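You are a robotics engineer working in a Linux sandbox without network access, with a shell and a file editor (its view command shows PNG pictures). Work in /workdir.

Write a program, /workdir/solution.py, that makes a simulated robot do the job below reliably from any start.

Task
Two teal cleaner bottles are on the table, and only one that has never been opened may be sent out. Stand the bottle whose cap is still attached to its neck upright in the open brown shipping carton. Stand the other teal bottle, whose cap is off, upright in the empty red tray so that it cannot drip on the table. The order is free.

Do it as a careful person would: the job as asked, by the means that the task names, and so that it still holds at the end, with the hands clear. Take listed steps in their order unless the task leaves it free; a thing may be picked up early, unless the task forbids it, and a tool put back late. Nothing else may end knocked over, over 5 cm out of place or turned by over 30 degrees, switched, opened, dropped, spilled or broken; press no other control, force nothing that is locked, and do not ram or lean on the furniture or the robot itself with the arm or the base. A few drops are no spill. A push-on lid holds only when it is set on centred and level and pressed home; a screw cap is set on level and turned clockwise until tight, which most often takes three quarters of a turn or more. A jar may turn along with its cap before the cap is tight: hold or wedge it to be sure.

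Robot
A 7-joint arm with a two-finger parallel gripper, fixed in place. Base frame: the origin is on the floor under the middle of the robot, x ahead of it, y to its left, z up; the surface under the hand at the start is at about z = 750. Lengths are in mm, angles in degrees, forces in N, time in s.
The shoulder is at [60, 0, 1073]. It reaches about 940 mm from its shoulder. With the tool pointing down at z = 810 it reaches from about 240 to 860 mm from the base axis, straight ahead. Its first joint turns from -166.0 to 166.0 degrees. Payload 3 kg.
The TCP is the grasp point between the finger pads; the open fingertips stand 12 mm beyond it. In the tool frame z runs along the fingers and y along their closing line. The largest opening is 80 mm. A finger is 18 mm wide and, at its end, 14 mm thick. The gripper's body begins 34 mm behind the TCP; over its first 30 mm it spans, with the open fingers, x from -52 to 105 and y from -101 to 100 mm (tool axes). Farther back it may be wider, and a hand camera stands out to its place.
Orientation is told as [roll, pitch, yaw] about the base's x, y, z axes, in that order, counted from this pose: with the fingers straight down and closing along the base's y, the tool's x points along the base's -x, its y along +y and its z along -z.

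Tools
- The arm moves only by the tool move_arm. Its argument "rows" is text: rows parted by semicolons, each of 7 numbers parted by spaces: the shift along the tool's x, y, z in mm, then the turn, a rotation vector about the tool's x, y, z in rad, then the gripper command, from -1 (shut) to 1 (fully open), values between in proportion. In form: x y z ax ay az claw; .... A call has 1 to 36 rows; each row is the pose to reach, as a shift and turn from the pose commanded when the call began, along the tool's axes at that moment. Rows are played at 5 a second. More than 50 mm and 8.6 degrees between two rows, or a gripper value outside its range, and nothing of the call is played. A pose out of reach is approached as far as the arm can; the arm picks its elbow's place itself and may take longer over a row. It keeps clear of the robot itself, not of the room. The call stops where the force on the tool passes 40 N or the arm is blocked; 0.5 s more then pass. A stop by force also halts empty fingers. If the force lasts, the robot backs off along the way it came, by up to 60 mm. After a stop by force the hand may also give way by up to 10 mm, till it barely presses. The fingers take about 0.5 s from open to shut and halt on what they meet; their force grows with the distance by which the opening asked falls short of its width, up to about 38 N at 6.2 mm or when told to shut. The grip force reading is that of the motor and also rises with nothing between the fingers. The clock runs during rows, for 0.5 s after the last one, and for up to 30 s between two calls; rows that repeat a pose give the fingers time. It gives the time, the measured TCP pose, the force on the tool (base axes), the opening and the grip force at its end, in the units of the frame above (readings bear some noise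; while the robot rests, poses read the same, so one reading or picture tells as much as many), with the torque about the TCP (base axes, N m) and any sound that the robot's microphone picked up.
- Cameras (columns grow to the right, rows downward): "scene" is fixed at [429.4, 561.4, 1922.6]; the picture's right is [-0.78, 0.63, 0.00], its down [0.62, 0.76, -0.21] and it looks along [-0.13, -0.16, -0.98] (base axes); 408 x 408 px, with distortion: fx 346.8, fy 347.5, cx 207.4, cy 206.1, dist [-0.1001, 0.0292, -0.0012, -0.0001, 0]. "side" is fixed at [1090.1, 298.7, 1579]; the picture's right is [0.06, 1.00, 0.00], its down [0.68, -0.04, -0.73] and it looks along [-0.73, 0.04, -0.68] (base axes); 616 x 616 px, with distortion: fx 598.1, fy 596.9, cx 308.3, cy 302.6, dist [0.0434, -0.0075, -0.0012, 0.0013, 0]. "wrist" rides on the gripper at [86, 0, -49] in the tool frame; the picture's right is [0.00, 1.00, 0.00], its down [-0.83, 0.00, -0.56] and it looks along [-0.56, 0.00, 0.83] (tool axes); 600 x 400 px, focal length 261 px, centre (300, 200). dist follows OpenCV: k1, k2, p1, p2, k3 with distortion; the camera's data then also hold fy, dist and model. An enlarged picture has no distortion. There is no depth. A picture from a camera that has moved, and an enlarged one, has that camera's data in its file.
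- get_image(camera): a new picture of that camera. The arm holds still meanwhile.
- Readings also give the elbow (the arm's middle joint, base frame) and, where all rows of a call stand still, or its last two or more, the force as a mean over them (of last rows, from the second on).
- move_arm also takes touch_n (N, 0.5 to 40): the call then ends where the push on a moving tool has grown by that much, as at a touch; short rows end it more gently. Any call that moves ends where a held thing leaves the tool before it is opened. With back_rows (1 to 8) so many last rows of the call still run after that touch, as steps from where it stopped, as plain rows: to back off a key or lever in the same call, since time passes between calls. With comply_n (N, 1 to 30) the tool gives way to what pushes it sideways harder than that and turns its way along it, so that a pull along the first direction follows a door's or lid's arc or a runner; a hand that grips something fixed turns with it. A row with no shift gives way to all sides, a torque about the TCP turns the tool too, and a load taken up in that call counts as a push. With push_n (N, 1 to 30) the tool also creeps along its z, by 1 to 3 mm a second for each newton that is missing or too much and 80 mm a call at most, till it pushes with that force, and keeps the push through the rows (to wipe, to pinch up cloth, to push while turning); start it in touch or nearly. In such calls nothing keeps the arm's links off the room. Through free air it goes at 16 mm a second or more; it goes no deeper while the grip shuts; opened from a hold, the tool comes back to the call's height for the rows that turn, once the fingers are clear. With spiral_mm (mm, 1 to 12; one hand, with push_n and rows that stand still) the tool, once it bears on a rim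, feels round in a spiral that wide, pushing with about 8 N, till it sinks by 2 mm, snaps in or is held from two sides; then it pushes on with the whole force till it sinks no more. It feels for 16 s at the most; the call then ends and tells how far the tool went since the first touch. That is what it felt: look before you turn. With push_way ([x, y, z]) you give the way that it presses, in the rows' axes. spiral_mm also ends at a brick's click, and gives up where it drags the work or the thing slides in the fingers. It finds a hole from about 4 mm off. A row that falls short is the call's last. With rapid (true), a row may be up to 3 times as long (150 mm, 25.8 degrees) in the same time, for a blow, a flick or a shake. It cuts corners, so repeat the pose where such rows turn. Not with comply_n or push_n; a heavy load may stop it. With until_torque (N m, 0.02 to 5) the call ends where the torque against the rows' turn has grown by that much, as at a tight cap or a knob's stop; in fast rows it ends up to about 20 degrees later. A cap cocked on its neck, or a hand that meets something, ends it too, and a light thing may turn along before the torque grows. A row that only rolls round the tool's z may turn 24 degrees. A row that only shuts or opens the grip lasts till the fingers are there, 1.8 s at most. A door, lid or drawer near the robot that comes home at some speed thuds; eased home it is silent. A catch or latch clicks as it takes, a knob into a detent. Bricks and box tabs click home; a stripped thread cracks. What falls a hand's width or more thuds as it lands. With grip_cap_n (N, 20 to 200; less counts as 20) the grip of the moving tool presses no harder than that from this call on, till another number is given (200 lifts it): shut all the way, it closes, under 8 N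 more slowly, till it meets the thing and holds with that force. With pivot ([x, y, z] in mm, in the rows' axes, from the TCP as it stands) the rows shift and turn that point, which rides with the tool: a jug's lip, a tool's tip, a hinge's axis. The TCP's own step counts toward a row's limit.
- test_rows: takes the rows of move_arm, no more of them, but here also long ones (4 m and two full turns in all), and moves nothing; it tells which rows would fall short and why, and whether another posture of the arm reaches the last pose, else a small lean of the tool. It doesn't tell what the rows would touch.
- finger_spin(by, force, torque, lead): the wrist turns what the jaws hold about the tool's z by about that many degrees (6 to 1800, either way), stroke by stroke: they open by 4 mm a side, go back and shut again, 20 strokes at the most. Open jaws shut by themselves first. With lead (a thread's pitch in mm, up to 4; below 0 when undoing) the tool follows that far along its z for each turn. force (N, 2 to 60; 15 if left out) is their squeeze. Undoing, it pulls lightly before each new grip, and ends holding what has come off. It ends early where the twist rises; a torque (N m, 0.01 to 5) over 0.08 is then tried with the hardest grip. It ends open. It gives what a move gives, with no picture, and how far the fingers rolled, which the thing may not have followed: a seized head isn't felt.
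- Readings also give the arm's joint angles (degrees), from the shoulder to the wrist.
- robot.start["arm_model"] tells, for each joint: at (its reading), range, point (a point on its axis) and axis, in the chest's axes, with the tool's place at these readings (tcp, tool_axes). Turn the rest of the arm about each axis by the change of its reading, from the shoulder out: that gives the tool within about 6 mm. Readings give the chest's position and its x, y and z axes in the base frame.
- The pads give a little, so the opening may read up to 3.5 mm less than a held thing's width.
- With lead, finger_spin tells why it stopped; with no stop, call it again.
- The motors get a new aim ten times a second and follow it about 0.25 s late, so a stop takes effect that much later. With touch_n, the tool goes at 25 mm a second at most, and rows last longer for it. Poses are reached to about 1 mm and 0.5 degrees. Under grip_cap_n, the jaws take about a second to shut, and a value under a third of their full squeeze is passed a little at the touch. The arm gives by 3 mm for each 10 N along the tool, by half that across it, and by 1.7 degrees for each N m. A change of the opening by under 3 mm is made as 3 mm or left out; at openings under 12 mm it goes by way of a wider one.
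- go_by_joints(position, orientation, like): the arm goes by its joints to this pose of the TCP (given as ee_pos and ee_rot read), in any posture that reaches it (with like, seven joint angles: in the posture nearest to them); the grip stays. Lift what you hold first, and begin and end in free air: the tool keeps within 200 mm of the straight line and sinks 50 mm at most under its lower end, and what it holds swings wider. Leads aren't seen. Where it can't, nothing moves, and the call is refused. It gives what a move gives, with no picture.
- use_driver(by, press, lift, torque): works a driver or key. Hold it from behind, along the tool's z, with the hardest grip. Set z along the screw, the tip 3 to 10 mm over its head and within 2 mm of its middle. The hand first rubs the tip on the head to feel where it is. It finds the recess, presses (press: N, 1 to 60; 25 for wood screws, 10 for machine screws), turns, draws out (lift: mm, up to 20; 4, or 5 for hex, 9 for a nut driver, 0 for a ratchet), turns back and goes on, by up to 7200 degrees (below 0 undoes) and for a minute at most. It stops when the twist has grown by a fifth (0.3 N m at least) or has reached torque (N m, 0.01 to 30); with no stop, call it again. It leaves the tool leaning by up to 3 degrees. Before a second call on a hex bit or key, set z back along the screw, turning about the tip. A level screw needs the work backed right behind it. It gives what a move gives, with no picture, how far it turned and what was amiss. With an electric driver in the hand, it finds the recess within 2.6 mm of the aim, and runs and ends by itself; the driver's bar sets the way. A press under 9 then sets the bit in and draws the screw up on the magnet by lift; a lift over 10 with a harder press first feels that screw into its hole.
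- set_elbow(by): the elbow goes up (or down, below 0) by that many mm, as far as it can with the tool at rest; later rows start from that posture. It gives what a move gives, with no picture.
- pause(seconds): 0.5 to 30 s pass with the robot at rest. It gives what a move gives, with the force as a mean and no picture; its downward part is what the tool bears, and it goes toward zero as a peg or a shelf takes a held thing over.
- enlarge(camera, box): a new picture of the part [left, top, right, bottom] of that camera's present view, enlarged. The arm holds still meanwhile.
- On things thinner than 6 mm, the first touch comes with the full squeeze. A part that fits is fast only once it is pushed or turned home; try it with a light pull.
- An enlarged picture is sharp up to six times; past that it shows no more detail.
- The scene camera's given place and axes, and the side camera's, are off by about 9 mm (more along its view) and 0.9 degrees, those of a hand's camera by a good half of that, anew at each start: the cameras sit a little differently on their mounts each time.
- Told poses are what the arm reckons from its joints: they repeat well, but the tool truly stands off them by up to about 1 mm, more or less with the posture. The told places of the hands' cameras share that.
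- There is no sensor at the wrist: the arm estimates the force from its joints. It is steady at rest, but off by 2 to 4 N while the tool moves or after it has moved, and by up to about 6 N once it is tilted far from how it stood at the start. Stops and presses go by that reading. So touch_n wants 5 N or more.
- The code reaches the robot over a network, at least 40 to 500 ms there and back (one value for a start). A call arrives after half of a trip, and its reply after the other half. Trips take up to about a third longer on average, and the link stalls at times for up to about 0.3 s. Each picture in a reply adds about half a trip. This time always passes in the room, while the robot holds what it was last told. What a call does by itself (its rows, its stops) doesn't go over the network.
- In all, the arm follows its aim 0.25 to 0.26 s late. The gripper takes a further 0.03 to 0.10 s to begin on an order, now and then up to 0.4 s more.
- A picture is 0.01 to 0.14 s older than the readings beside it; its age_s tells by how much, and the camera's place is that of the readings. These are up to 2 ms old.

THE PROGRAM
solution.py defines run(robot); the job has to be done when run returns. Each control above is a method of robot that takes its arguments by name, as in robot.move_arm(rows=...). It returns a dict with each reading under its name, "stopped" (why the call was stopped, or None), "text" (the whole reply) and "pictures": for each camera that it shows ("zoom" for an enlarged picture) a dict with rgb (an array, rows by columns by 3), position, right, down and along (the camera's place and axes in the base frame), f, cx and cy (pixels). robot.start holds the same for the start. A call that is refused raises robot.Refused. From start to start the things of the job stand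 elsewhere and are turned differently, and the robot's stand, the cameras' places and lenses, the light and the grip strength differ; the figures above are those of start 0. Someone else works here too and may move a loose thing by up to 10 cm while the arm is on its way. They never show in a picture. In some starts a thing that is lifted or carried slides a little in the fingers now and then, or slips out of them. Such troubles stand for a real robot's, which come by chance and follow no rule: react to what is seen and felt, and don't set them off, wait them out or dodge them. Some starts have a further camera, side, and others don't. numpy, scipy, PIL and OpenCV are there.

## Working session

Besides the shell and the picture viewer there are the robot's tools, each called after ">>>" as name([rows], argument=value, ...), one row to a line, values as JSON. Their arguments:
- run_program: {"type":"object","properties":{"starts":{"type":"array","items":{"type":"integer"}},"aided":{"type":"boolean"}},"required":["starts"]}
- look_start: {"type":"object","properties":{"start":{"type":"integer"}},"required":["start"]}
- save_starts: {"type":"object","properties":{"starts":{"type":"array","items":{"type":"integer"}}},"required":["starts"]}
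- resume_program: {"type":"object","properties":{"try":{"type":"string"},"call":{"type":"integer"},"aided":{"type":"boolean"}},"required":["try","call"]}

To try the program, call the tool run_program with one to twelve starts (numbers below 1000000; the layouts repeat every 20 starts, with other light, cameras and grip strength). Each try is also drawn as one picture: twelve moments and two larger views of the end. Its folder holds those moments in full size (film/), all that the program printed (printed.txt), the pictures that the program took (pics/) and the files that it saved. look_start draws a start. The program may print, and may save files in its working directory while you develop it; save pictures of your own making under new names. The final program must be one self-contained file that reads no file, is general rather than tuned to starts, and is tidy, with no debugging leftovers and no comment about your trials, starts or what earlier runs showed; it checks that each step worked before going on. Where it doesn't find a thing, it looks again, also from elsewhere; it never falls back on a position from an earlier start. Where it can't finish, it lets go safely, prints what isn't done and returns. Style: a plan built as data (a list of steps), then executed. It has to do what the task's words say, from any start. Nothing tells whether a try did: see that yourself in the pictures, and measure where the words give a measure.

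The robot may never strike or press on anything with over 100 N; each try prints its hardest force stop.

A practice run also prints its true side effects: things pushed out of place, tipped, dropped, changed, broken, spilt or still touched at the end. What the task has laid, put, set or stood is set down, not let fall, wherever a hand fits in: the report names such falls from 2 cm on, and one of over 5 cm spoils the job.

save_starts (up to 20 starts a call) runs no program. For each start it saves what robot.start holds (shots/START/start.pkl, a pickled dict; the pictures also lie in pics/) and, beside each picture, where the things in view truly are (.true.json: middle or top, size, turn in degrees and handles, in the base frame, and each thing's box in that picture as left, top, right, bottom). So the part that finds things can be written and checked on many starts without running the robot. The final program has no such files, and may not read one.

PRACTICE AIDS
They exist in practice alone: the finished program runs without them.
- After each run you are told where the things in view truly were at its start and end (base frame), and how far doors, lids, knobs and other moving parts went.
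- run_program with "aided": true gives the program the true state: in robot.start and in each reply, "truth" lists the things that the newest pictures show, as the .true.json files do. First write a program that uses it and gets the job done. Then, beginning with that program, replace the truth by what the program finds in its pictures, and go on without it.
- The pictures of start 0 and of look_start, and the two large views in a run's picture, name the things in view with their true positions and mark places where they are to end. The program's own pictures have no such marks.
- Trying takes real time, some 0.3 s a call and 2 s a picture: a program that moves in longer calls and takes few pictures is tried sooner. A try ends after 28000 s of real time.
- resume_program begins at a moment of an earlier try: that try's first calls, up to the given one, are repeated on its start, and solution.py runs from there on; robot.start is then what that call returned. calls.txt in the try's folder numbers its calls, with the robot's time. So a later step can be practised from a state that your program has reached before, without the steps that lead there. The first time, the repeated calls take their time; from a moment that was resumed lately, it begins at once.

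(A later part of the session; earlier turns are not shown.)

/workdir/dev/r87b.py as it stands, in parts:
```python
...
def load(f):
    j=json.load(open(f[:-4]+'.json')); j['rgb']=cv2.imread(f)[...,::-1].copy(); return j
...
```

```bash
cd /workdir; cut -c1-170 runs/102_start111/log.txt | sed -n 120,330p | grep -v "^capped bottle\|^open bottle"
```

```text
   87.6 [245.9, 521.5, 1059.7, -14.7, 0.1] F [-0.3, 0.6, -2.6] w 32.8 11  
held [1.1 3.7 0.1] 1.3 1.21
red tray [110. 688.  52.] [0.6  0.62 0.97]
   91.3 [110.5, 688.3, 1058.9, -14.9, -0.4] F [-1.7, 0.9, -2.4] w 32.8 12  
held [ 1.1  4.2 -0.2] 0.6 1.14
red tray [112. 689.  53.] [0.5  0.59 0.84]
== set_down ['open bottle', 'red tray']
   93.3 [109.6, 688.2, 1024.3, -14.7, -0.2] F [0.3, 0.9, -3.5] w 32.8 4  
   96.9 [110.1, 688.2, 990.7, -14.6, -0.3] F [0.3, 0.9, -2.1] w 32.8 17 stopped in row 14: the force on the tool changed by as much as was ask 
== let_go ['open bottle', 'red tray']
   98.6 [110.0, 688.2, 990.7, -14.6, -0.3] F [0.5, 0.7, 0.4] w 39.8 4  
   99.9 [110.1, 688.2, 990.7, -14.6, -0.3] F [0.5, 0.6, 0.3] w 79.8 2  
let go [1.7 1.2 5.6] 0.82
   102.2 [110.0, 688.1, 1060.8, -14.6, -0.3] F [0.1, 0.0, -1.1] w 79.8 6  
== confirm ['open bottle', 'red tray']
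   103.5 [109.5, 688.5, 1130.0, -14.7, -0.2] F [-0.9, 1.7, 0.6] w 79.8 3  
   105.3 [106.8, 637.5, 1199.9, -15.2, 23.0] F [-1.0, 0.9, -1.0] w 79.8 5  
red tray [110. 688.  52.] [1.   0.63 0.95]
confirm lean 0.0 room 30.0 [111. 688. 754.]
== confirm ['capped bottle', 'brown carton']
   107.7 [297.5, 595.6, 1199.6, -14.7, 25.1] F [-1.9, 2.1, -2.5] w 79.8 6  
   110.5 [91.1, 519.6, 1249.1, -15.0, 33.9] F [-0.5, 0.7, 0.8] w 79.8 7  
   113.0 [309.9, 455.7, 1250.5, -14.9, 33.9] F [-1.9, 2.4, 0.0] w 79.8 7  
   115.5 [477.7, 307.3, 1250.5, -14.9, 34.1] F [-0.6, 2.0, -0.9] w 79.8 7  
fallen [300. 659. 792.] 95 96 0.83 fill 0.87
  upright 0.51
!! the capped bottle has fallen over
== grasp_fallen ['capped bottle', 'brown carton']
fallen grip [ 290.  766.  785. -158.   -5.] -12.6 701 [ 294.  531.  994. -142.  -95.]
!! the neck of the fallen capped bottle cannot be reached
== pull_clear ['capped bottle', 'brown carton']
pull? [60.  6.  0.] 7.3
fallen grip [ 349.  772.  785. -154.  -15.] -19.2 700 [ 354.  537.  994. -142. -105.]
pull? [ 55. -25.   0.] 7.4
fallen grip [ 344.  741.  785. -153.   -5.] -6.8 696 [ 349.  507.  994. -142.  -95.]
pull? [ 91. -41.   0.] 7.5
fallen grip [ 381.  725.  785. -150.    0.] -6.7 709 [ 385.  490.  994. -142.  -90.]
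pull? [128. -58.   0.] 7.6
fallen grip [ 417.  708.  785. -148.   -5.] -6.7 696 [ 421.  474.  994. -142.  -95.]
pull? [100.  10.   0.] 7.6
fallen grip [ 389.  776.  785. -151.  -25.] -21.2 698 [ 394.  541.  994. -142. -115.]
pull? [ 35. -49.   0.] 7.9
fallen grip [ 325.  717.  785. -154.    0.] -2.1 681 [ 329.  483.  994. -141.  -90.]
  test 11 every row is in reach
fallen grip [ 314.  732.  785. -155.    0.] -2.1 692 [ 319.  497.  994. -141.  -90.]
  test 11 every row is in reach
press [ 305.  615.  828. -135.    0.] 4.0
   125.3 [305.8, 616.0, 1098.2, -135.2, 0.3] F [0.3, 0.1, 0.9] w 79.8 17  
   127.1 [305.7, 616.0, 1098.1, -135.3, 0.3] F [0.4, 0.0, 0.8] w 0.0 3  
   130.0 [305.3, 615.1, 852.7, -134.8, -0.1] F [0.6, 0.5, -0.6] w 0.0 11  
   133.3 [304.7, 615.6, 823.4, -134.9, -0.0] F [-0.1, -0.1, 1.7] w 0.0 15 stopped in row 13: the force on the tool changed by as much as was ask 
   137.5 [338.3, 567.2, 822.4, -135.4, -0.2] F [-0.7, 2.8, 6.8] w 0.0 17  
   139.0 [339.7, 566.3, 918.9, -135.2, 0.0] F [-1.7, 0.7, 0.5] w 0.0 4  
   140.5 [339.7, 566.4, 918.9, -135.2, 0.0] F [-1.5, 0.7, 0.5] w 79.9 2  
== locate ['capped bottle', 'brown carton']
   142.2 [339.2, 566.5, 1049.9, -135.3, 0.0] F [-0.6, -0.6, 0.1] w 79.9 5  
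   143.7 [339.2, 565.8, 1130.2, -135.2, -0.2] F [-0.1, 0.2, -0.3] w 79.9 4  
   147.3 [604.5, 150.7, 1201.2, -14.8, 21.8] F [0.4, 1.7, 0.0] w 79.9 14  
brown carton [642. 160. 152.] [1.   0.63 0.98]
   151.2 [319.9, 570.9, 1200.1, -15.2, 22.0] F [-0.5, 1.1, 0.3] w 79.9 14  
   154.0 [111.2, 516.1, 1250.5, -15.0, 34.3] F [-0.5, 2.5, -0.5] w 79.9 7  
   156.4 [325.1, 448.8, 1249.6, -14.9, 33.8] F [-0.8, 2.6, 0.7] w 79.9 7  
   158.9 [489.1, 294.1, 1250.6, -15.1, 34.1] F [0.2, 1.2, -0.2] w 79.9 7  
fallen [343. 614. 781.] 90 98 1.1 fill 0.96
  upright 0.34
!! the capped bottle has fallen over
== grasp_fallen ['capped bottle', 'brown carton']
fallen grip [ 329.  721.  784. -152.    0.] -2.0 687 [ 353.  489.  994. -143.  -90.]
  test 11 every row is in reach
   167.5 [314.0, 683.4, 1098.9, -151.7, 0.2] F [-0.2, -0.2, -0.3] w 79.9 19  
   169.2 [329.4, 721.9, 964.2, -152.0, -0.1] F [-0.7, 1.3, 1.3] w 79.9 5  
fallen [343. 612. 782.] 91 98 1.07 fill 0.96
  upright 0.2
fallen grip [ 328.  719.  785. -152.    0.] -1.9 685 [ 359.  488.  994. -143.  -89.]
  test 6 every row is in reach
   172.0 [328.1, 719.1, 855.3, -152.1, -0.1] F [-0.6, -1.0, 1.3] w 79.9 4  
fallen [342. 612. 782.] 89 98 1.06 fill 0.97
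  upright 0.22
fallen grip [ 328.  719.  786. -152.    0.] -1.9 684 [ 359.  488.  994. -143.  -89.]
  test 6 every row is in reach
   175.2 [328.1, 719.1, 855.3, -152.1, -0.2] F [-0.8, -0.6, 1.3] w 14.8 3  
   178.7 [328.2, 719.3, 816.4, -151.8, 0.4] F [-1.0, 0.6, 0.8] w 14.8 14  
   180.2 [328.2, 719.3, 816.5, -151.8, 0.4] F [-1.0, 0.8, 0.7] w 53.8 3  
   183.3 [327.7, 719.3, 786.6, -151.8, -0.1] F [0.6, 0.6, 1.6] w 53.8 12  
   185.9 [327.6, 719.5, 787.0, -151.8, -0.2] F [0.9, 0.7, 0.0] w 38.6 8  
== stand_up ['capped bottle', 'brown carton']
   193.6 [358.1, 487.7, 993.5, -143.6, -88.8] F [-2.4, 4.4, -4.6] w 38.6 35  
   195.6 [358.4, 487.7, 981.9, -143.5, -88.8] F [-3.1, 3.8, -2.1] w 38.6 9 stopped in row 7: the force on the tool changed by as much as was aske 
== let_go ['capped bottle', 'brown carton']
   197.3 [358.4, 487.7, 981.9, -143.5, -88.8] F [-3.2, 3.5, -2.2] w 44.7 4  
   198.6 [358.4, 487.7, 981.9, -143.5, -88.8] F [-3.0, 3.3, -2.1] w 79.7 2  
let go [-3.2 -0.1  6. ] 0.47
   200.9 [364.8, 418.5, 983.3, -143.5, -88.8] F [-2.9, 2.9, -2.2] w 79.7 6  
== locate ['capped bottle', 'brown carton']
   203.2 [364.8, 418.4, 1049.8, -143.3, -49.6] F [-1.9, 2.5, -0.6] w 79.7 8  
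   205.6 [364.1, 418.5, 1130.4, -143.9, -9.9] F [-0.4, 1.6, -0.4] w 79.7 8  
   209.7 [605.4, 150.0, 1198.6, -14.7, 21.9] F [0.4, 0.3, -0.5] w 79.7 17  
brown carton [643. 160. 152.] [1.   0.63 0.97]
   213.2 [336.5, 455.9, 1202.1, -15.4, 22.2] F [0.6, -0.1, 0.0] w 79.7 12  
== grasp ['capped bottle', 'brown carton']
   215.5 [358.5, 496.3, 1050.3, -14.8, -0.0] F [-1.6, -0.6, 0.0] w 79.7 5  
   217.9 [357.2, 494.0, 984.6, -14.8, -0.0] F [-0.6, -0.3, 0.0] w 79.7 6  
   220.6 [357.3, 493.9, 984.6, -14.8, -0.0] F [-0.9, -0.3, 0.4] w 39.5 8  
== lift ['capped bottle', 'brown carton']
   223.5 [356.7, 493.6, 1059.3, -14.8, -0.4] F [0.8, 0.9, -3.3] w 39.5 11  
held [5.1 3.1 2.8] 0.7 0.85
brown carton [646. 159. 152.] [0.14 0.53 0.74]
== carry ['capped bottle', 'brown carton']
   227.7 [503.3, 325.1, 1094.3, -15.1, 0.5] F [-1.6, 1.0, -3.4] w 39.5 14  
held [4.  0.9 2.2] 0.5 0.91
brown carton [641. 159. 152.] [0.44 0.68 0.97]
   232.2 [643.4, 161.7, 1058.2, -14.7, -0.3] F [0.3, 0.2, -3.0] w 39.5 16  
held [ 3.8 -2.2  2.4] 1.0 0.92
brown carton [642. 158. 153.] [0.56 0.52 0.86]
== set_down ['capped bottle', 'brown carton']
   234.2 [642.3, 160.6, 1022.9, -14.7, 0.1] F [0.3, 1.3, -2.2] w 39.5 4  
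   237.8 [642.7, 160.2, 987.5, -14.7, 0.1] F [1.1, 1.1, -1.0] w 39.5 17 stopped in row 15: the force on the tool changed by as much as was ask 
== let_go ['capped bottle', 'brown carton']
   239.4 [642.3, 160.5, 987.5, -14.7, 0.1] F [1.1, 0.1, 1.3] w 44.5 4  
   240.7 [642.3, 160.5, 987.5, -14.7, 0.1] F [1.1, -0.1, 1.2] w 79.5 2  
let go [4.8 0.5 2.5] 0.62
   243.0 [641.7, 160.6, 1057.2, -14.7, 0.1] F [-0.2, 1.2, -0.6] w 79.5 6  
== confirm ['capped bottle', 'brown carton']
   244.3 [641.3, 161.4, 1130.5, -14.7, 0.2] F [-0.1, 0.4, -1.8] w 79.5 3  
   246.0 [605.0, 149.2, 1199.5, -15.0, 21.9] F [0.2, 1.9, 0.8] w 79.5 5  
brown carton [643. 160. 152.] [1.   0.6  0.98]
confirm lean 0.0 room 52.3 [645. 161. 751.]
```

View /workdir/runs/102_start111/film.png

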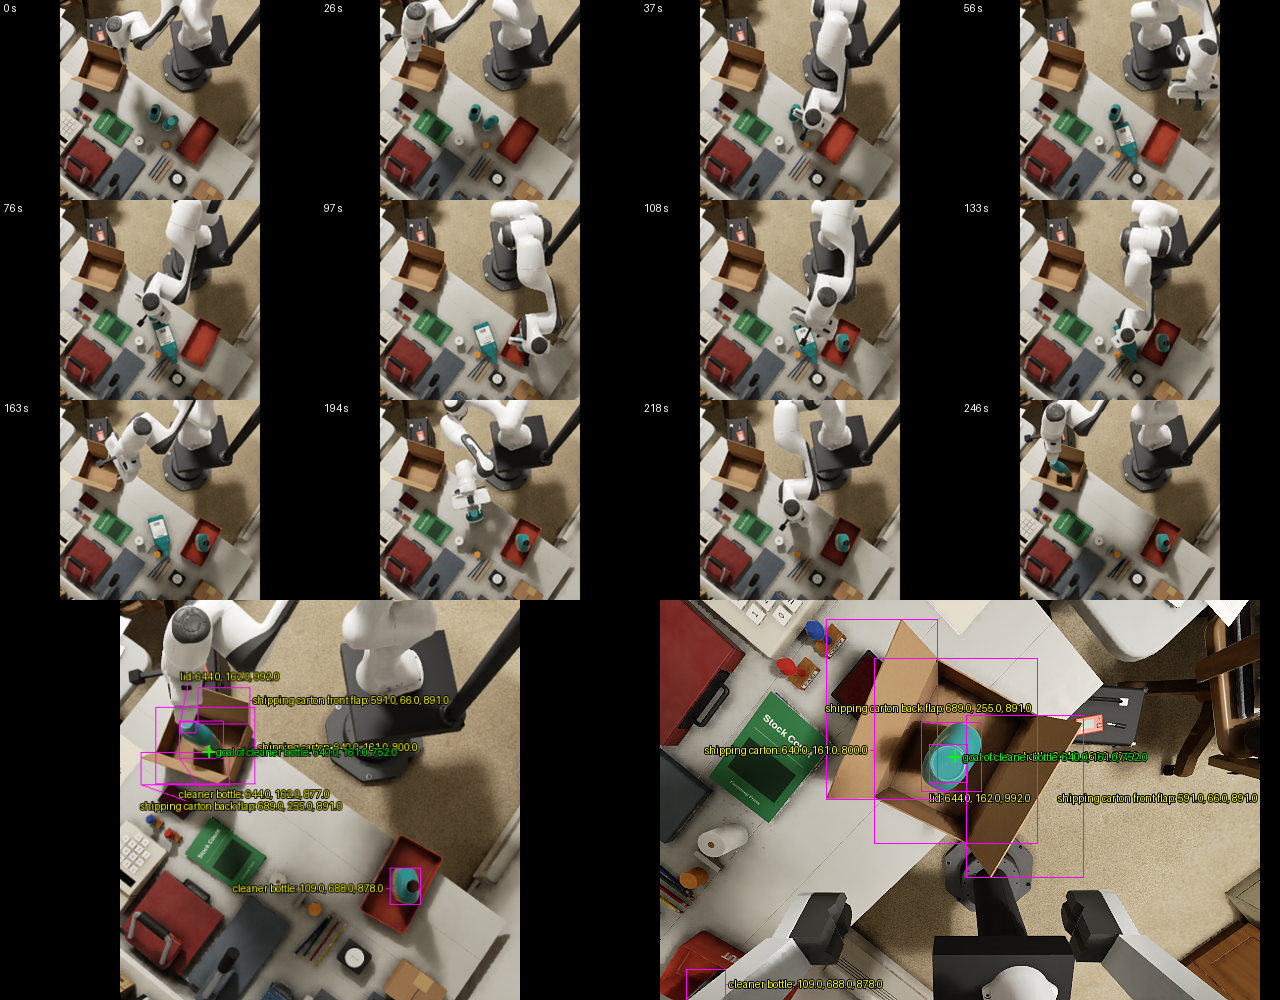

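```bash
cd /workdir; python3 -c "
from PIL import Image
import glob
fs=sorted(glob.glob('runs/102_start111/film/*.png'))
ims=[Image.open(f).convert('RGB') for f in fs]
print(ims[0].size)
w,h=ims[0].size
sel=[1,3,5,8,9,11]
box=(int(w*.3),int(h*.48),int(w*.85),int(h*1.0))
out=Image.new('RGB',(3*420,2*540))
for k,i in enumerate(sel):
    out.paste(ims[i].crop(box).resize((420,540),Image.LANCZOS),((k%3)*420,(k//3)*540))
out.save('view/c111.png')
"
```

```text
(640, 400)
```

View /workdir/view/c111.png

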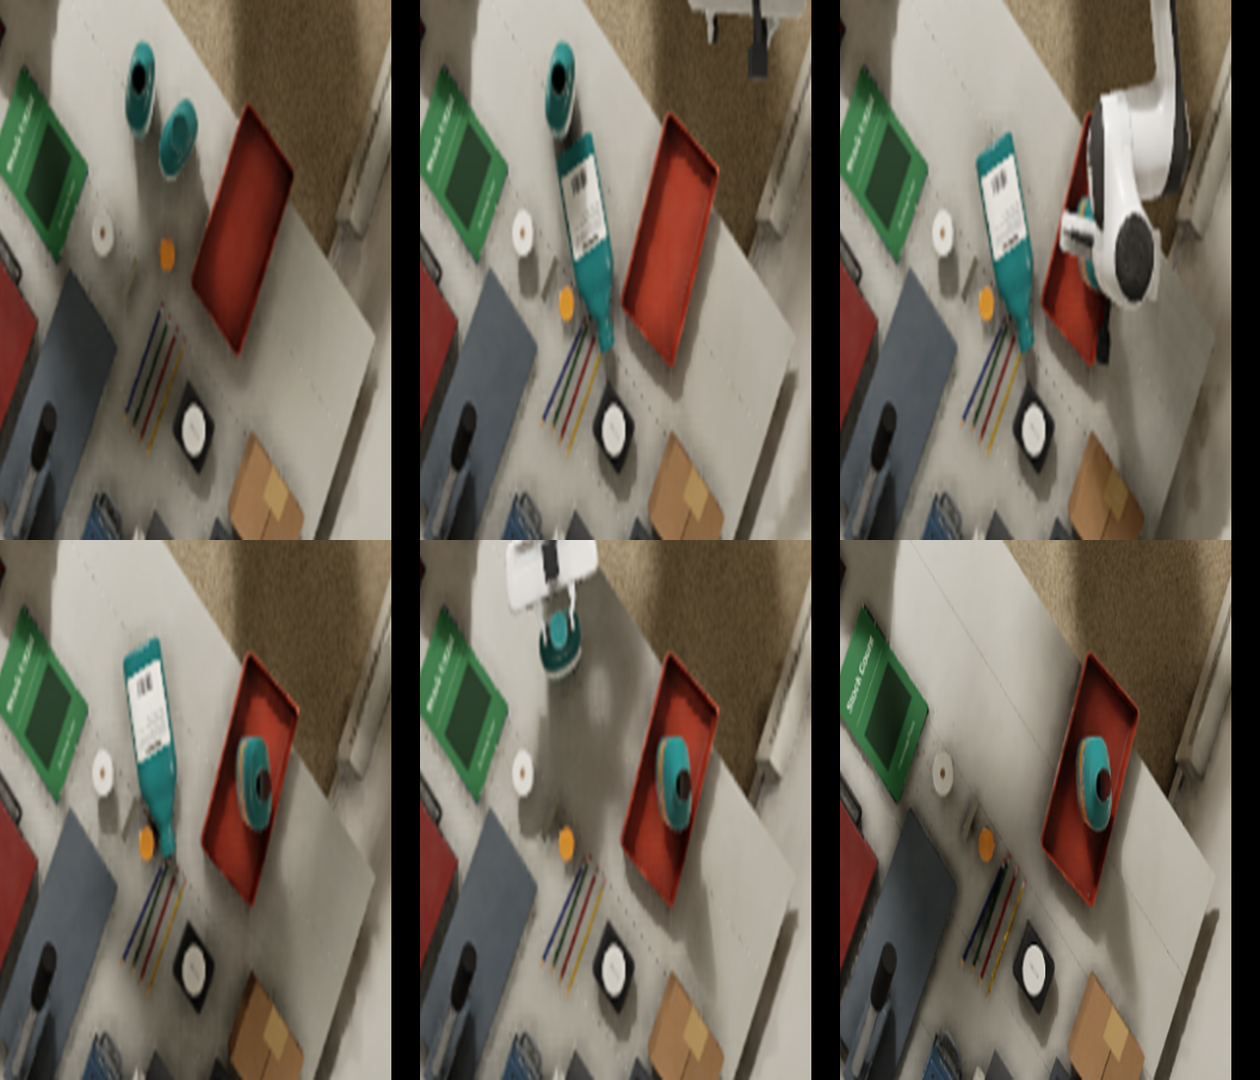

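```bash
cd /workdir; ls shots | tr '\n' ' '; ls shots/0 shots/0/pics; python3 - <<'E'
import json,glob
for s in range(20):
    seen={}
    for f in glob.glob(f'shots/{s}/pics/*.true.json'):
        d=json.load(open(f))
        if s==0 and 'scene' in f: print(json.dumps(d)[:2500])
        L=d if isinstance(d,list) else d.get('things',d)
        for t in L:
            seen[(t['name'],str(t.get('middle',t.get('top'))))]=t
    print(s,[(k,t.get('size')) for k,t in seen.items() if 'lid' in k[0] or 'cap' in k[0]])
E
```

```text
0 1 10 1000 1001 1002 1003 1004 1005 1006 1007 1008 1009 1010 1011 1012 1013 1014 1015 1016 1017 1018 1019 1020 1021 1022 1023 1024 1025 1026 1027 1028 1029 1030 1031 1032 1033 1034 1035 1036 1037 1038 1039 1040 1041 1042 1043 1044 1045 1046 1047 1048 1049 1050 1051 1052 1053 1054 1055 1056 1057 1058 1059 1060 1061 1062 1063 1064 1065 1066 1067 1068 1069 1070 1071 1072 1073 1074 1075 1076 1077 1078 1079 1080 1081 1082 1083 1084 1085 1086 1087 1088 1089 1090 1091 1092 1093 1094 1095 1096 1097 1098 1099 11 1100 1101 1102 1103 1104 1105 1106 1107 1108 1109 1110 1111 1112 1113 1114 1115 1116 1117 1118 1119 1120 1121 1122 1123 1124 1125 1126 1127 1128 1129 1130 1131 1132 1133 1134 1135 1136 1137 1138 1139 1140 1141 1142 1143 1144 1145 1146 1147 1148 1149 1150 1151 1152 1153 1154 1155 1156 1157 1158 1159 12 13 14 15 16 17 18 19 2 3 4 5 6 7 8 9 shots/0:
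pics
start.pkl

shots/0/pics:
000_scene.json
000_scene.png
000_scene.true.json
000_side.json
000_side.png
000_side.true.json
000_wrist.json
000_wrist.png
000_wrist.true.json
{"time_s": 0.0, "things": [{"name": "cleaner bottle", "centre": [471.0, 427.0, 874.0], "size": [100.0, 62.0, 248.0], "yaw": -37.0, "tilt": 0, "foot_top_z": [750.0, 998.0], "box": [149, 240, 186, 264]}, {"name": "shipping carton", "top": [620.0, 190.0, 752.0], "size": [230.0, 170.0], "yaw": 161.0}, {"name": "cleaner bottle", "centre": [355.0, 526.0, 874.0], "size": [100.0, 62.0, 248.0], "yaw": 119.0, "tilt": 0, "foot_top_z": [750.0, 998.0], "box": [201, 239, 236, 266]}, {"name": "outgoing post tray", "top": [89.0, 710.0, 752.0], "size": [250.0, 140.0], "yaw": 26.0}, {"name": "lid", "centre": [471.0, 427.0, 989.0], "size": [40.0, 40.0, 24.0], "yaw": -37.0, "tilt": 0, "foot_top_z": [977.0, 1001.0], "box": [155, 241, 170, 256]}, {"name": "shipping carton front flap", "centre": [654.0, 291.0, 891.0], "handles": [[659.0, 306.0, 923.0]], "moves": "turns", "axis": [-0.95, 0.32, 0.0], "pivot": [648.0, 274.0, 851.0], "now": 115.0, "shut_open": [0.0, 130.0], "box": [48, 235, 129, 275]}, {"name": "shipping carton back flap", "centre": [586.0, 89.0, 891.0], "handles": [[582.0, 75.0, 923.0]], "moves": "turns", "axis": [0.95, -0.32, 0.0], "pivot": [592.0, 106.0, 851.0], "now": 115.0, "shut_open": [0.0, 130.0], "box": [27, 166, 112, 210]}, {"name": "shipping carton", "centre": [620.0, 190.0, 800.0], "size": [240.0, 180.0, 100.0], "yaw": 161.0, "tilt": 0, "foot_top_z": [750.0, 850.0], "box": [43, 185, 136, 263]}, {"name": "paper roll", "centre": [474.0, 622.0, 778.0], "size": [52.0, 52.0, 57.0], "yaw": -135.0, "tilt": 0, "foot_top_z": [750.0, 807.0], "box": [200, 293, 216, 311]}, {"name": "report", "centre": [629.0,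 516.0, 760.0], "size": [140.0, 216.0, 7.0], "yaw": -133.0, "tilt": 0, "foot_top_z": [757.0, 764.0], "box": [114, 281, 184, 331]}, {"name": "report", "centre": [629.0, 516.0, 753.0], "size": [140.0, 216.0, 7.0], "yaw": -135.0, "tilt": 0, "foot_top_z": [750.0, 757.0], "box": [113, 280, 185, 332]}]}
0 [(('lid', 'None'), [40.0, 40.0, 24.0])]
1 [(('lid', 'None'), [40.0, 40.0, 24.0])]
2 [(('lid', 'None'), [40.0, 40.0, 24.0])]
3 [(('lid', 'None'), [40.0, 40.0, 24.0])]
4 []
5 []
6 [(('lid', 'None'), [40.0, 40.0, 24.0])]
7 [(('lid', 'None'), [40.0, 40.0, 24.0])]
8 [(('lid', 'None'), [40.0, 40.0, 24.0])]
9 [(('lid', 'None'), [40.0, 40.0, 24.0])]
10 [(('lid', 'None'), [40.0, 40.0, 24.0])]
11 [(('lid', 'None'), [40.0, 40.0, 24.0])]
12 [(('lid', 'None'), [40.0, 40.0, 24.0])]
13 [(('lid', 'None'), [40.0, 40.0, 24.0])]
14 [(('lid', 'None'), [40.0, 40.0, 24.0])]
15 [(('lid', 'None'), [40.0, 40.0, 24.0])]
16 [(('lid', 'None'), [40.0, 40.0, 24.0])]
17 []
18 [(('lid', 'None'), [40.0, 40.0, 24.0])]
19 [(('lid', 'None'), [40.0, 40.0, 24.0])]
```

```bash
cd /workdir; sed -n 1,290p dev/part1.py
```

```text
"""Stand the capped teal bottle in the brown carton and the open one in the red tray.

The things are found by fitting their shapes to pictures of the hand camera, whose mount is
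first measured on the finger pads. Each bottle is taken by its neck, carried low, set down by
touch and checked. Lengths are in mm, angles in degrees, all in the robot's base frame.
"""
from collections import namedtuple
from contextlib import suppress

import cv2
import numpy as np
from scipy.spatial.transform import Rotation

TABLE = 750.0
SHOULDER = np.array([60.0, 0.0, 1073.0])
X, Y, UP = np.eye(3)
CELL = 6.0
GRID = np.dstack(np.meshgrid(np.arange(-600, 1100, CELL), np.arange(-1050, 1050, CELL)))
IN_REACH = np.abs(np.linalg.norm(GRID - SHOULDER[:2], axis=2) - 640) < 340
PALE = np.array([205.0, 198.0, 186.0])  # the colour tests are made for pictures in which pale grey looks like this

ON_TABLE = np.diag([4.0, 4, 0, 0, 0, 12])[[0, 1, 5]]
FREELY = np.diag([4.0, 4, 4, 3, 3, 8])

Pose = namedtuple("Pose", "origin axes")
Fit = namedtuple("Fit", "pose in_view on_edges in_colour")
LOG = open("log.txt", "w")  #DEV
def note(*a): print(*a, file=LOG, flush=True)  #DEV


class Setback(Exception):
    """A step did not have the effect that it should have."""


class DeadEnd(Setback):
    """A setback that trying again will hardly cure."""


class FellShort(Setback):
    """The arm did not get to where it was sent."""


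class Fallen(Setback):
    """A bottle was found lying or leaning."""


class Blocked(Setback):
    """The hand has no room at the neck of a fallen bottle."""


# ---------------------------------------------------------------- geometry

def turn(axis, degrees):
    return Rotation.from_rotvec(np.radians(degrees) * np.asarray(axis, float)).as_matrix()


def unit(v):
    return v / (np.linalg.norm(v, axis=-1, keepdims=True) + 1e-9)


def ramp(x, zero, one):
    return np.clip((x - zero) / (one - zero), 0, 1)


def azimuth(v):
    return np.degrees(np.arctan2(v[1], v[0]))


def wrapped(degrees):
    return (degrees + 180) % 360 - 180


def bearing(point):
    return azimuth(point[:2] - SHOULDER[:2])


def radius(point):
    return np.linalg.norm(point[:2] - SHOULDER[:2])


def polar(r, angle, z):
    return np.r_[SHOULDER[:2] + r * turn(UP, angle)[:2, 0], z]


def apart(a, b):
    return np.linalg.norm(a[..., :2] - b[..., :2], axis=-1)


def standing(x, y, yaw):
    return Pose(np.array([x, y, TABLE]), turn(UP, yaw))


def tipped(heading, angle):
    """The pose of a bottle that has tipped this far over its broad side, with its shoulder over the origin."""
    axes = turn(UP, heading - 90) @ turn(X, -angle)
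    return Pose(np.r_[-180 * axes[:2, 2], TABLE + 30 * np.sin(np.radians(angle))], axes)


def to_base(pose, points):
    return pose.origin + points @ pose.axes.T


def to_local(pose, points):
    return (points - pose.origin) @ pose.axes


def lean(pose, up=UP):
    return np.degrees(np.arccos(np.clip(pose.axes[:, 2] @ up, -1, 1)))


def nudged(pose, change, about):
    """The pose turned about one of its own points by change[3:], then shifted by change[:3]."""
    axes = turn(change[3:], 1) @ pose.axes
    return Pose(to_base(pose, about) + change[:3] - axes @ about, axes)


def along_lines(polylines, spacing):
    """Evenly spaced points on these polylines, and the direction of the line at each."""
    points, tangents = [], []
    for corners in map(np.array, polylines):
        for a, b in zip(corners[:-1], corners[1:]):
            n = max(2, int(np.linalg.norm(b - a) / spacing))
            points.append(a + np.outer(np.arange(n) + 0.5, b - a) / n)
            tangents.append(np.tile(unit(b - a), (n, 1)))
    return np.vstack(points), np.vstack(tangents)


def lattice(*ranges):
    return np.stack(np.meshgrid(*ranges, indexing="ij"), -1).reshape(-1, len(ranges)).astype(float)


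def climb(score, x, steps, levels):
    """Pattern search for the highest score; each row of steps is one way to vary x."""
    x, steps = np.array(x, float), np.array(steps, float)
    steps = np.diag(steps) if steps.ndim == 1 else steps
    best = score(x)
    for _ in range(levels):
        for _ in range(15):
            before = x
            for step in steps:
                for trial in (x + step, x - step):
                    value = score(trial)
                    if value > best:
                        x, best = trial, value
                        break
            if x is before:
                break
            value = score(2 * x - before)
            if value > best:
                x, best = 2 * x - before, value
        steps = steps / 2
    return x, best


# ---------------------------------------------------------------- pictures

def blur(image, sigma):
    return cv2.GaussianBlur(image, (0, 0), sigma)


def read(image, uv):
    """The image's values at these pixel positions; zero outside of it."""
    where = np.clip(uv, -99, 9999).astype(np.float32).reshape(-1, uv.shape[-2], 2) - 0.5
    return cv2.remap(image, where, None, cv2.INTER_LINEAR).reshape(uv.shape[:-1] + image.shape[2:])


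def doubled(way):
    """Code for the direction of a line, to be multiplied with an edge map."""
    x, y = way[..., 0], way[..., 1]
    return np.stack([y * y - x * x, -2 * x * y], -1)


def edge_map(rgb):
    """Strength and direction of the edges, evened out for the local contrast."""
    dx, dy = (cv2.Sobel(rgb, cv2.CV_32F, *order, scale=1 / 8) for order in ((1, 0), (0, 1)))
    xx, yy, xy = (dx * dx).sum(2), (dy * dy).sum(2), (dx * dy).sum(2)
    size = np.sqrt(xx + yy) + 1e-3
    return np.dstack([xx - yy, 2 * xy]) / (size * (2 * blur(size, 3) + 5))[..., None]


def white_balance(pictures):
    """Gains for red, green and blue that give the palest parts of these pictures the colour PALE."""
    pixels = np.vstack([picture["rgb"].reshape(-1, 3) for picture in pictures])
    paleness = pixels.min(1)
    return PALE / np.maximum(pixels[paleness >= np.percentile(paleness, 80)].mean(0), 1)


class View:
    """One picture with its camera, split into layers of colours and edges."""

    def __init__(self, picture, on_hand, gains=1, mount=np.zeros(4)):
        self.picture = picture
        rgb = blur((picture["rgb"] * gains).astype(np.float32), 0.6)
        r, g, b = cv2.split(rgb)
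        hue, saturation, value = cv2.split(cv2.cvtColor(rgb, cv2.COLOR_RGB2HSV))
        hue = (hue + 90) % 360 - 90
        cyan = np.minimum(g, b) - r - 0.8 * np.maximum(b - g, 0) - 0.35 * np.maximum(g - b, 0)
        seen = np.pad(np.ones_like(value[4:-4, 4:-4]), 4)
        if on_hand:
            seen[260:, :230] = seen[260:, -230:] = 0
        self.layers = {
            "rgb": rgb,
            "value": value,
            "seen": seen,
            "edges": edge_map(rgb),
            "teal": ramp(cyan / (g + 12), 0.12, 0.32),
            "red": ramp(hue, -2, 4) * ramp(hue, 21, 15) * ramp(saturation, 0.45, 0.6),
            "brown": ramp(hue, 13, 19) * ramp(hue, 44, 36) * ramp(saturation, 0.2, 0.33),
            "bare": ramp(saturation, 0.32, 0.22) * ramp(value, 40, 70),
        }
        self.blurred = {}
        self.remount(mount)

    def remount(self, mount):
        """Correct the camera's told place by a shift in its own axes and a roll."""
        told = np.array([self.picture[key] for key in ("right", "down", "along")], float).T
        self.camera = Pose(self.picture["position"] + told @ mount[:3], told @ turn(UP, mount[3]))

    def project(self, points):
        lens = self.picture
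        local = to_local(self.camera, points)
        depth = np.maximum(local[..., 2], 1)
        x, y = local[..., 0] / depth, local[..., 1] / depth
        if "dist" in lens:
            k1, k2, p1, p2, k3 = lens["dist"]
            rr = np.minimum(x * x + y * y, 1)
            k = 1 + rr * (k1 + rr * (k2 + rr * k3))
            x, y = (x * k + 2 * p1 * x * y + p2 * (rr + 2 * x * x),
                    y * k + 2 * p2 * x * y + p1 * (rr + 2 * y * y))
        return np.stack([lens["f"] * x + lens["cx"], lens.get("fy", lens["f"]) * y + lens["cy"]], -1)

    def layer(self, name, sigma=0):
        if not sigma:
            return self.layers[name]
        if (name, sigma) not in self.blurred:
            self.blurred[name, sigma] = blur(self.layers[name], sigma)
        return self.blurred[name, sigma]

    def at(self, name, points, sigma=0):
        return read(self.layer(name, sigma), self.project(points))

    def hide(self, points, keep_teal=False):
        """From now on, leave out the part of the picture that these points span."""
        teal, outline = self.layers["teal"], cv2.convexHull(self.project(points).astype(np.int32))
        hidden = cv2.fillConvexPoly(np.zeros(teal.shape, np.uint8), outline, 1) > 0
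        if keep_teal:
            hidden &= cv2.dilate(teal, np.ones((7, 7))) < 0.5
        for name in ("seen", "teal", "edges"):
            self.layers[name][hidden] = 0
        self.blurred = {}

    def unhidden(self, points):
        return self.at("seen", points) * (1 - self.at("teal", points))

    def edges_along(self, points, tangents, sigma):
        uv = self.project(points)
        way = unit(self.project(points + tangents) - uv)
        return (read(self.layer("edges", sigma), uv) * doubled(way)).sum(-1)


def from_above(views, name, z):
    """Map of a layer on the level plane at z: the mean over the views that show each cell."""
    points = np.dstack([GRID, np.full(GRID.shape[:2], z)])
    total, count = 0, 0
    for view in views:
        seen = view.at("seen", points)[..., None]
        found = edge_map(view.at("rgb", points)) if name == "edges" else view.at(name, points)[..., None]
        total, count = total + seen * found, count + seen
    return np.squeeze(total / np.maximum(count, 1))


def cell_of(points):
    return (points[..., :2] - GRID[0, 0]) / CELL + 0.5


def disc(reach):
    """The cells of a map within this distance (mm) of the middle one."""
    size = 2 * round(reach / CELL) + 1
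    return cv2.getStructuringElement(cv2.MORPH_ELLIPSE, (size, size))


def correlate(image, offsets, weights):
    """For each cell of a map, the weighted mean of its values at these offsets (mm)."""
    cells = np.round(offsets[:, :2] / CELL).astype(int)
    half = np.abs(cells).max()
    kernel = np.zeros((2 * half + 1, 2 * half + 1), np.float32)
    np.add.at(kernel, (cells[:, 1] + half, cells[:, 0] + half), weights / len(cells))
    return cv2.filter2D(image, -1, kernel, borderType=cv2.BORDER_CONSTANT)
```

```bash
cd /workdir; sed -n 290,535p dev/part1.py; cat dev/build.sh
```

```text
def measure_mount(views, hand):
    """How the hand camera sits, from the outline of the open jaws' black pads.

    hand is the hand's pose in the last view. Returns the mount and the contrast along the outline.
    """
    pad = [(9.1, 42, 8), (9.1, 49.5, 8), (10, 49, -7), (-8.6, 48.8, -7), (-8.6, 43, -7)]
    points, tangents = along_lines([pad, [(x, -y, z) for x, y, z in pad[::-1]]], 1.5)
    points, tangents = to_base(hand, points), tangents @ hand.axes.T
    shade = np.mean([np.log((np.minimum(view.layer("value"), 130) + 20) / 150) for view in views], 0)
    view = views[-1]

    def contrast(image, shifted, gap):
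        uv = view.project(shifted)
        out = unit(view.project(shifted + tangents) - uv)[..., ::-1] * [gap, -gap]
        return (read(image, uv + out) - read(image, uv - out)).mean(-1)

    def score(mount):
        view.remount(mount)
        return contrast(shade, points, 2)

    view.remount(np.zeros(4))
    shifts = lattice(np.arange(-21, 22, 1.5), np.arange(-21, 22, 1.5), np.arange(-30, 31, 2))
    coarse = contrast(blur(shade, 2), points - (shifts @ view.camera.axes.T)[:, None], 4)
    shade = blur(shade, 1)
    return climb(score, np.r_[shifts[coarse.argmax()], 0], [1, 1, 1, 0.3], 4)


# ---------------------------------------------------------------- the things

class Container:
    """An open box of one colour, known by its half length and width, its height and its flaps."""

    def __init__(self, name, colour, length, width, height, flap=None):
        self.name, self.colour, self.height = name, colour, height
        self.least_on_edges = 0.35 if flap else 0.43  # a flap may stand at another angle
        self.inside = np.array([length - 5, width - 5])
        corners = np.array([(1, 1), (-1, 1), (-1, -1), (1, -1), (1, 1)]) * [length, width]
        edges = [np.c_[corners, np.full(5, height)]]
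        self.level_edges = {height: along_lines(edges, CELL)}
        walls = [np.c_[corners, np.full(5, z)] for z in np.linspace(10, height, 4)]
        for side in (1, -1) if flap else ():
            hinge = np.array([(-length, side * width, height), (length, side * width, height)])
            out = np.array([0, side * flap[0], flap[1]])
            edges.append([hinge[0], hinge[0] + out, hinge[1] + out, hinge[1]])
            walls += [hinge + share * out for share in (0.25, 0.5, 0.75, 1)]
        self.flaps = np.array(edges[1:])
        if flap:
            self.level_edges[height + flap[1]] = along_lines(self.flaps[:, 1:3], CELL)
        self.edges = along_lines(edges, 8)
        self.walls = along_lines(walls, 10)[0]
        self.opening = lattice(np.linspace(-1, 1, 11), np.linspace(-1, 1, 7), [1]) * np.r_[self.inside - 6, height]

    def search(self, views):
        """The likeliest pose anywhere in reach."""
        colour = from_above(views, self.colour, TABLE + self.height)
        maps = {z: cv2.split(blur(from_above(views, "edges", TABLE + z), 1)) for z in self.level_edges}
        found = []
        for yaw in range(0, 180, 4):
            back = turn(UP, -yaw)
            score = 0
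            for z, (points, tangents) in self.level_edges.items():
                for image, weights in zip(maps[z], doubled(tangents @ back).T):
                    score = score + correlate(image, points @ back, weights)
            score = (score + 0.2) * correlate(colour, self.opening @ back, 1.0) * IN_REACH
            found.append((score.max(), *GRID.reshape(-1, 2)[score.argmax()], yaw))
        return standing(*max(found)[1:]) if max(found)[0] > 0.1 else None

    def fit(self, views, lead):
        """The best pose near the lead, with the shares of it that are in view, on edges and in colour."""
        def score(x, sigma):
            trial = standing(*x)
            points, tangents = to_base(trial, self.edges[0]), self.edges[1] @ trial.axes.T
            return sum(weight @ view.edges_along(points, tangents, sigma) for weight, view in zip(free, views))

        free = [view.unhidden(to_base(lead, self.edges[0])) for view in views]
        x = np.r_[lead.origin[:2], azimuth(lead.axes[:, 0])]
        x, _ = climb(lambda x: score(x, 2.5), x, [3, 3, 1.5], 1)
        x, total = climb(lambda x: score(x, 1), x, [1.5, 1.5, 0.8], 2)
        opening = to_base(standing(*x), self.opening)
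        shown = [view.unhidden(opening) for view in views]
        coloured = sum(weight @ view.at(self.colour, opening) for weight, view in zip(shown, views))
        note(self.name, np.round(x), np.round((np.max(free, 0).mean(), total / (np.sum(free) + 1), coloured / (np.sum(shown) + 1)), 2))  #DEV
        return Fit(standing(*x), np.max(free, 0).mean(), total / (np.sum(free) + 1), coloured / (np.sum(shown) + 1))

    def confirm(self, views, lead):
        """The best pose near the lead, or None if the views don't bear it out."""
        fit = self.fit(views, lead)
        good = fit.in_view > 0.5 and fit.on_edges > self.least_on_edges and fit.in_colour > 0.7
        return fit.pose if good else None

    def room(self, pose, points):
        """The least level distance from these points to the walls; negative if one is outside."""
        return (self.inside - np.abs(to_local(pose, points)[..., :2])).min()


class Bottle:
    """A bottle made of rings: height, the two half widths, and how square the ring is."""

    BODY = [(0, 47, 28, 2.6), (10, 49.5, 30.2, 2.6), (45, 49.5, 30.2, 2.6), (80, 49.5, 30.2, 2.6),
            (115, 49.5, 30.2, 2.6), (150, 49.5, 30.2, 2.6), (161, 48.8, 29.9, 2.6), (172, 46, 28.6, 2.5),
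            (185, 38, 25.4, 2.4), (200, 28.6, 22.3, 2.2), (212, 23, 20, 2), (224, 18.3, 18, 2)]

    def __init__(self, name, capped, top_rings):
        self.name, self.capped = name, capped
        z, a, b, n = np.array(self.BODY + [(z, r, r, 2) for z, r in top_rings]).T[..., None]
        angles = np.radians(np.arange(0, 360, 10))
        c, s = np.cos(angles), np.sin(angles)
        scale = (np.abs(c) ** n + np.abs(s) ** n) ** (-1 / n)
        self.rings = np.dstack([a * scale * c, b * scale * s, z + 0 * angles])
        self.around = (np.roll(self.rings, -1, 1) - np.roll(self.rings, 1, 1)) / 2
        self.normals = unit(np.cross(self.around, np.gradient(self.rings, axis=0)))
        self.top, self.neck_width = z[-1, 0], 2 * a[-2, 0]
        self.walls = np.vstack([self.rings[:, ::2].reshape(-1, 3), self.rings[-1, ::2] + (251 - self.top) * UP])
        self.core = (self.rings[4::2, ::6] * [0.55, 0.8, 1]).reshape(-1, 3)
        self.unlabelled = (self.rings[[1, 6, 8, 9, 10, -2], ::6] * [0.8, 0.8, 1]).reshape(-1, 3)

    def outline(self, eye):
        """Points where lines of sight from the eye graze the surface, with their normals."""
        both = np.dstack([self.rings, self.normals])
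        facing = ((eye - self.rings) * self.normals).sum(2)
        found = []
        for a, b, p, q in ((facing, np.roll(facing, 1, 1), both, np.roll(both, 1, 1)),
                           (facing[1:], facing[:-1], both[1:], both[:-1])):
            cut = a * b < 0
            found.append(p[cut] + (q[cut] - p[cut]) * (a[cut] / (a[cut] - b[cut]))[:, None])
        return np.hsplit(np.vstack(found), 2)

    def match(self, views, pose, sigma):
        """How well the outline and the top rim lie on teal-backed edges."""
        total, count = 0, 0
        for view in views:
            points, normals = self.outline(to_local(pose, view.camera.origin))
            if not len(points):
                continue
            uv = view.project(to_base(pose, points))
            out = unit(view.project(to_base(pose, points + normals)) - uv)
            teal, gap = view.layer("teal", sigma), (2 + sigma) * out
            step = read(teal, uv - gap) - read(teal, uv + gap)
            edge = -(read(view.layer("edges", sigma), uv) * doubled(out)).sum(1)
            rim = view.edges_along(to_base(pose, self.rings[-1]), unit(self.around[-1]) @ pose.axes.T, sigma)
            total += (edge + 0.5 * step).mean() + rim.mean()
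            count += read(view.layer("seen"), uv).mean()
        return total / max(count, 1)

    def refine(self, views, pose, ways, about=120 * UP):
        """The best pose that these ways of moving reach from this one, and its match."""
        change = np.zeros(6)
        for sigma, size, levels in ((3, 1, 2), (1, 0.4, 3)):
            change, value = climb(lambda c: self.match(views, nudged(pose, c, about), sigma),
                                  change, size * ways, levels)
        return nudged(pose, change, about), value

    def best_fit(self, views, starts, ways, about=120 * UP):
        return max((self.refine(views, start, ways, about) for start in starts), key=lambda fit: fit[1])

    def filled(self, views, points):
        """The share of these points that the views show as teal."""
        seen = sum(view.at("seen", points).mean(-1) for view in views)
        teal = sum((view.at("seen", points) * view.at("teal", points, 1)).mean(-1) for view in views)
        return teal / np.maximum(seen, 0.8)

    def mouth_shade(self, views, pose):
        """Brightness of the top over that of the shoulder (an open mouth is dark); nan if it is out of view."""
        top = to_base(pose, self.rings[-1] * [0.6, 0.6, 1])
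        shoulder = to_base(pose, self.rings[9])
        ratios = [np.median(view.at("value", top)) / (np.percentile(view.at("value", shoulder), 70) + 1)
                  for view in views if view.at("seen", top).min() > 0.5]
        return np.median(ratios) if ratios else np.nan

    def is_it(self, views, pose, value):
        """Whether this fit is good, and the top is what this bottle's top should be."""
        note(self.name, np.round(pose.origin, 1), round(azimuth(pose.axes[:, 0])), round(lean(pose), 1), "match %.2f cap %.2f" % (value, cap_evidence(views, pose) if value > 0.78 else 9))  #DEV
        return value > 0.78 and cap_evidence(views, pose) * (1 if self.capped else -1) > 0

    def search(self, views):
        """Where this bottle most likely stands upright in the views, or None."""
        spots = GRID[IN_REACH & (from_above(views, "teal", TABLE + 190) > 0.3)][:30000]
        if not len(spots):
            return None
        fill = self.filled(views, np.c_[spots, np.full(len(spots), TABLE)][:, None] + self.core)
        fits = []
        while len(fits) < 10 and fill.max() > 0.42:
            spot = spots[fill.argmax()]
            fill[apart(spots, spot) < 18] = 0
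            rough = [climb(lambda x: self.match(views, standing(*x), 4), [*spot, yaw], [6, 6, 20], 1)
                     for yaw in (0, 60, 120)]
            fits.append(self.refine(views, standing(*max(rough, key=lambda fit: fit[1])[0]), ON_TABLE))
            fill[apart(spots, fits[-1][0].origin) < 30] = 0
        fits.sort(key=lambda fit: -fit[1])
        sure = [pose for pose, value in fits if self.is_it(views, pose, value)]
        top_unseen = [pose for pose, value in fits if value > 1 and np.isnan(self.mouth_shade(views, pose))]
        return next(iter(sure + top_unseen), None)

    def fallen_leads(self, views):
        """The likeliest poses in which a bottle may lie or lean in the views."""
        teal = np.maximum(from_above(views, "teal", TABLE + 50), from_above(views, "teal", TABLE + 150))
        spots = GRID[::2, ::2][(teal > 0.2)[::2, ::2]][:10000]
        if not len(spots):
            return []
        shifts, leads = np.c_[spots, np.zeros(len(spots))], []
        for heading, angle in lattice(np.arange(0, 360, 12), [30, 50, 70, 88]):
            pose = tipped(heading, angle)
            fill = self.filled(views, shifts[:, None] + to_base(pose, self.unlabelled))
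            for shift in shifts[np.argsort(-fill)[:3]]:
                leads.append(Pose(pose.origin + shift, pose.axes))
        return sorted(leads, key=lambda lead: -self.match(views, lead, 4))[:8]

    def confirm_fallen(self, views, leads):
        """The best pose near these leads, or None unless the views show a bottle lying or leaning there."""
        if not leads:
            return None
        fits = [self.refine(views, lead, FREELY) for lead in leads]
        pose, value = max(fits, key=lambda fit: fit[1] + self.filled(views, to_base(fit[0], self.unlabelled)))
        note("fallen", np.round(to_base(pose, 124 * UP)), round(lean(pose)), round(azimuth(pose.axes[:, 2])), round(value, 2), "fill %.2f" % self.filled(views, to_base(pose, self.unlabelled)))  #DEV
        upright = [standing(*to_base(pose, z * UP)[:2], azimuth(pose.axes[:, 0])) for z in (120, 220)]
        note("  upright", round(self.best_fit(views, upright, ON_TABLE)[1], 2))  #DEV
        if lean(pose) < 8 or self.filled(views, to_base(pose, self.unlabelled)) < 0.4:
            return None
        if value < max(0.7, self.best_fit(views, upright, ON_TABLE)[1]):
            return None
        if lean(pose) > 70:
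            foot_in_air = to_base(pose, self.rings[0])[:, 2].min() - TABLE
            down = np.degrees(foot_in_air / self.top) * unit(np.cross(pose.axes[:, 2], UP))
            pose = nudged(pose, np.r_[0, 0, 0, down], self.top * UP)
        return Pose(pose.origin + max(TABLE - to_base(pose, self.rings)[..., 2].min(), 0) * UP, pose.axes)

    def confirm(self, views, pose):
        """The best upright pose near this one, or None if the views don't bear it out."""
        pose, value = self.refine(views, standing(*pose.origin[:2], azimuth(pose.axes[:, 0])), ON_TABLE)
        return pose if self.is_it(views, pose, value) else None


def cap_evidence(views, pose):
    """Above zero if the bottle that stands here has a cap, by its outline and the shade of its top."""
    with_cap = CAPPED.refine(views, pose, ON_TABLE)[1]
    pose, without_cap = OPEN.refine(views, pose, ON_TABLE)
    return with_cap - without_cap + OPEN.mouth_shade(views, pose) - 0.4


CARTON = Container("brown carton", "brown", 119, 89, 100, flap=(38, 81))
TRAY = Container("red tray", "red", 130, 75, 50)
CAPPED = Bottle("capped bottle", True, [(228, 17.5), (229, 19.2), (236, 19.2), (243, 19.2), (250, 19.1), (252, 18.3)])
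OPEN = Bottle("open bottle", False, [(230, 17), (235, 16.9)])
#!/bin/bash
cd /workdir/dev
if [ "$1" = final ]; then cat part1.py part2.py | grep -v '#DEV' > ../solution.py; else cat part1.py part2.py $1 > ../solution.py; fi
cat part1.py part2.py > sol.py
python3 -c "import ast;ast.parse(open('../solution.py').read())"
```

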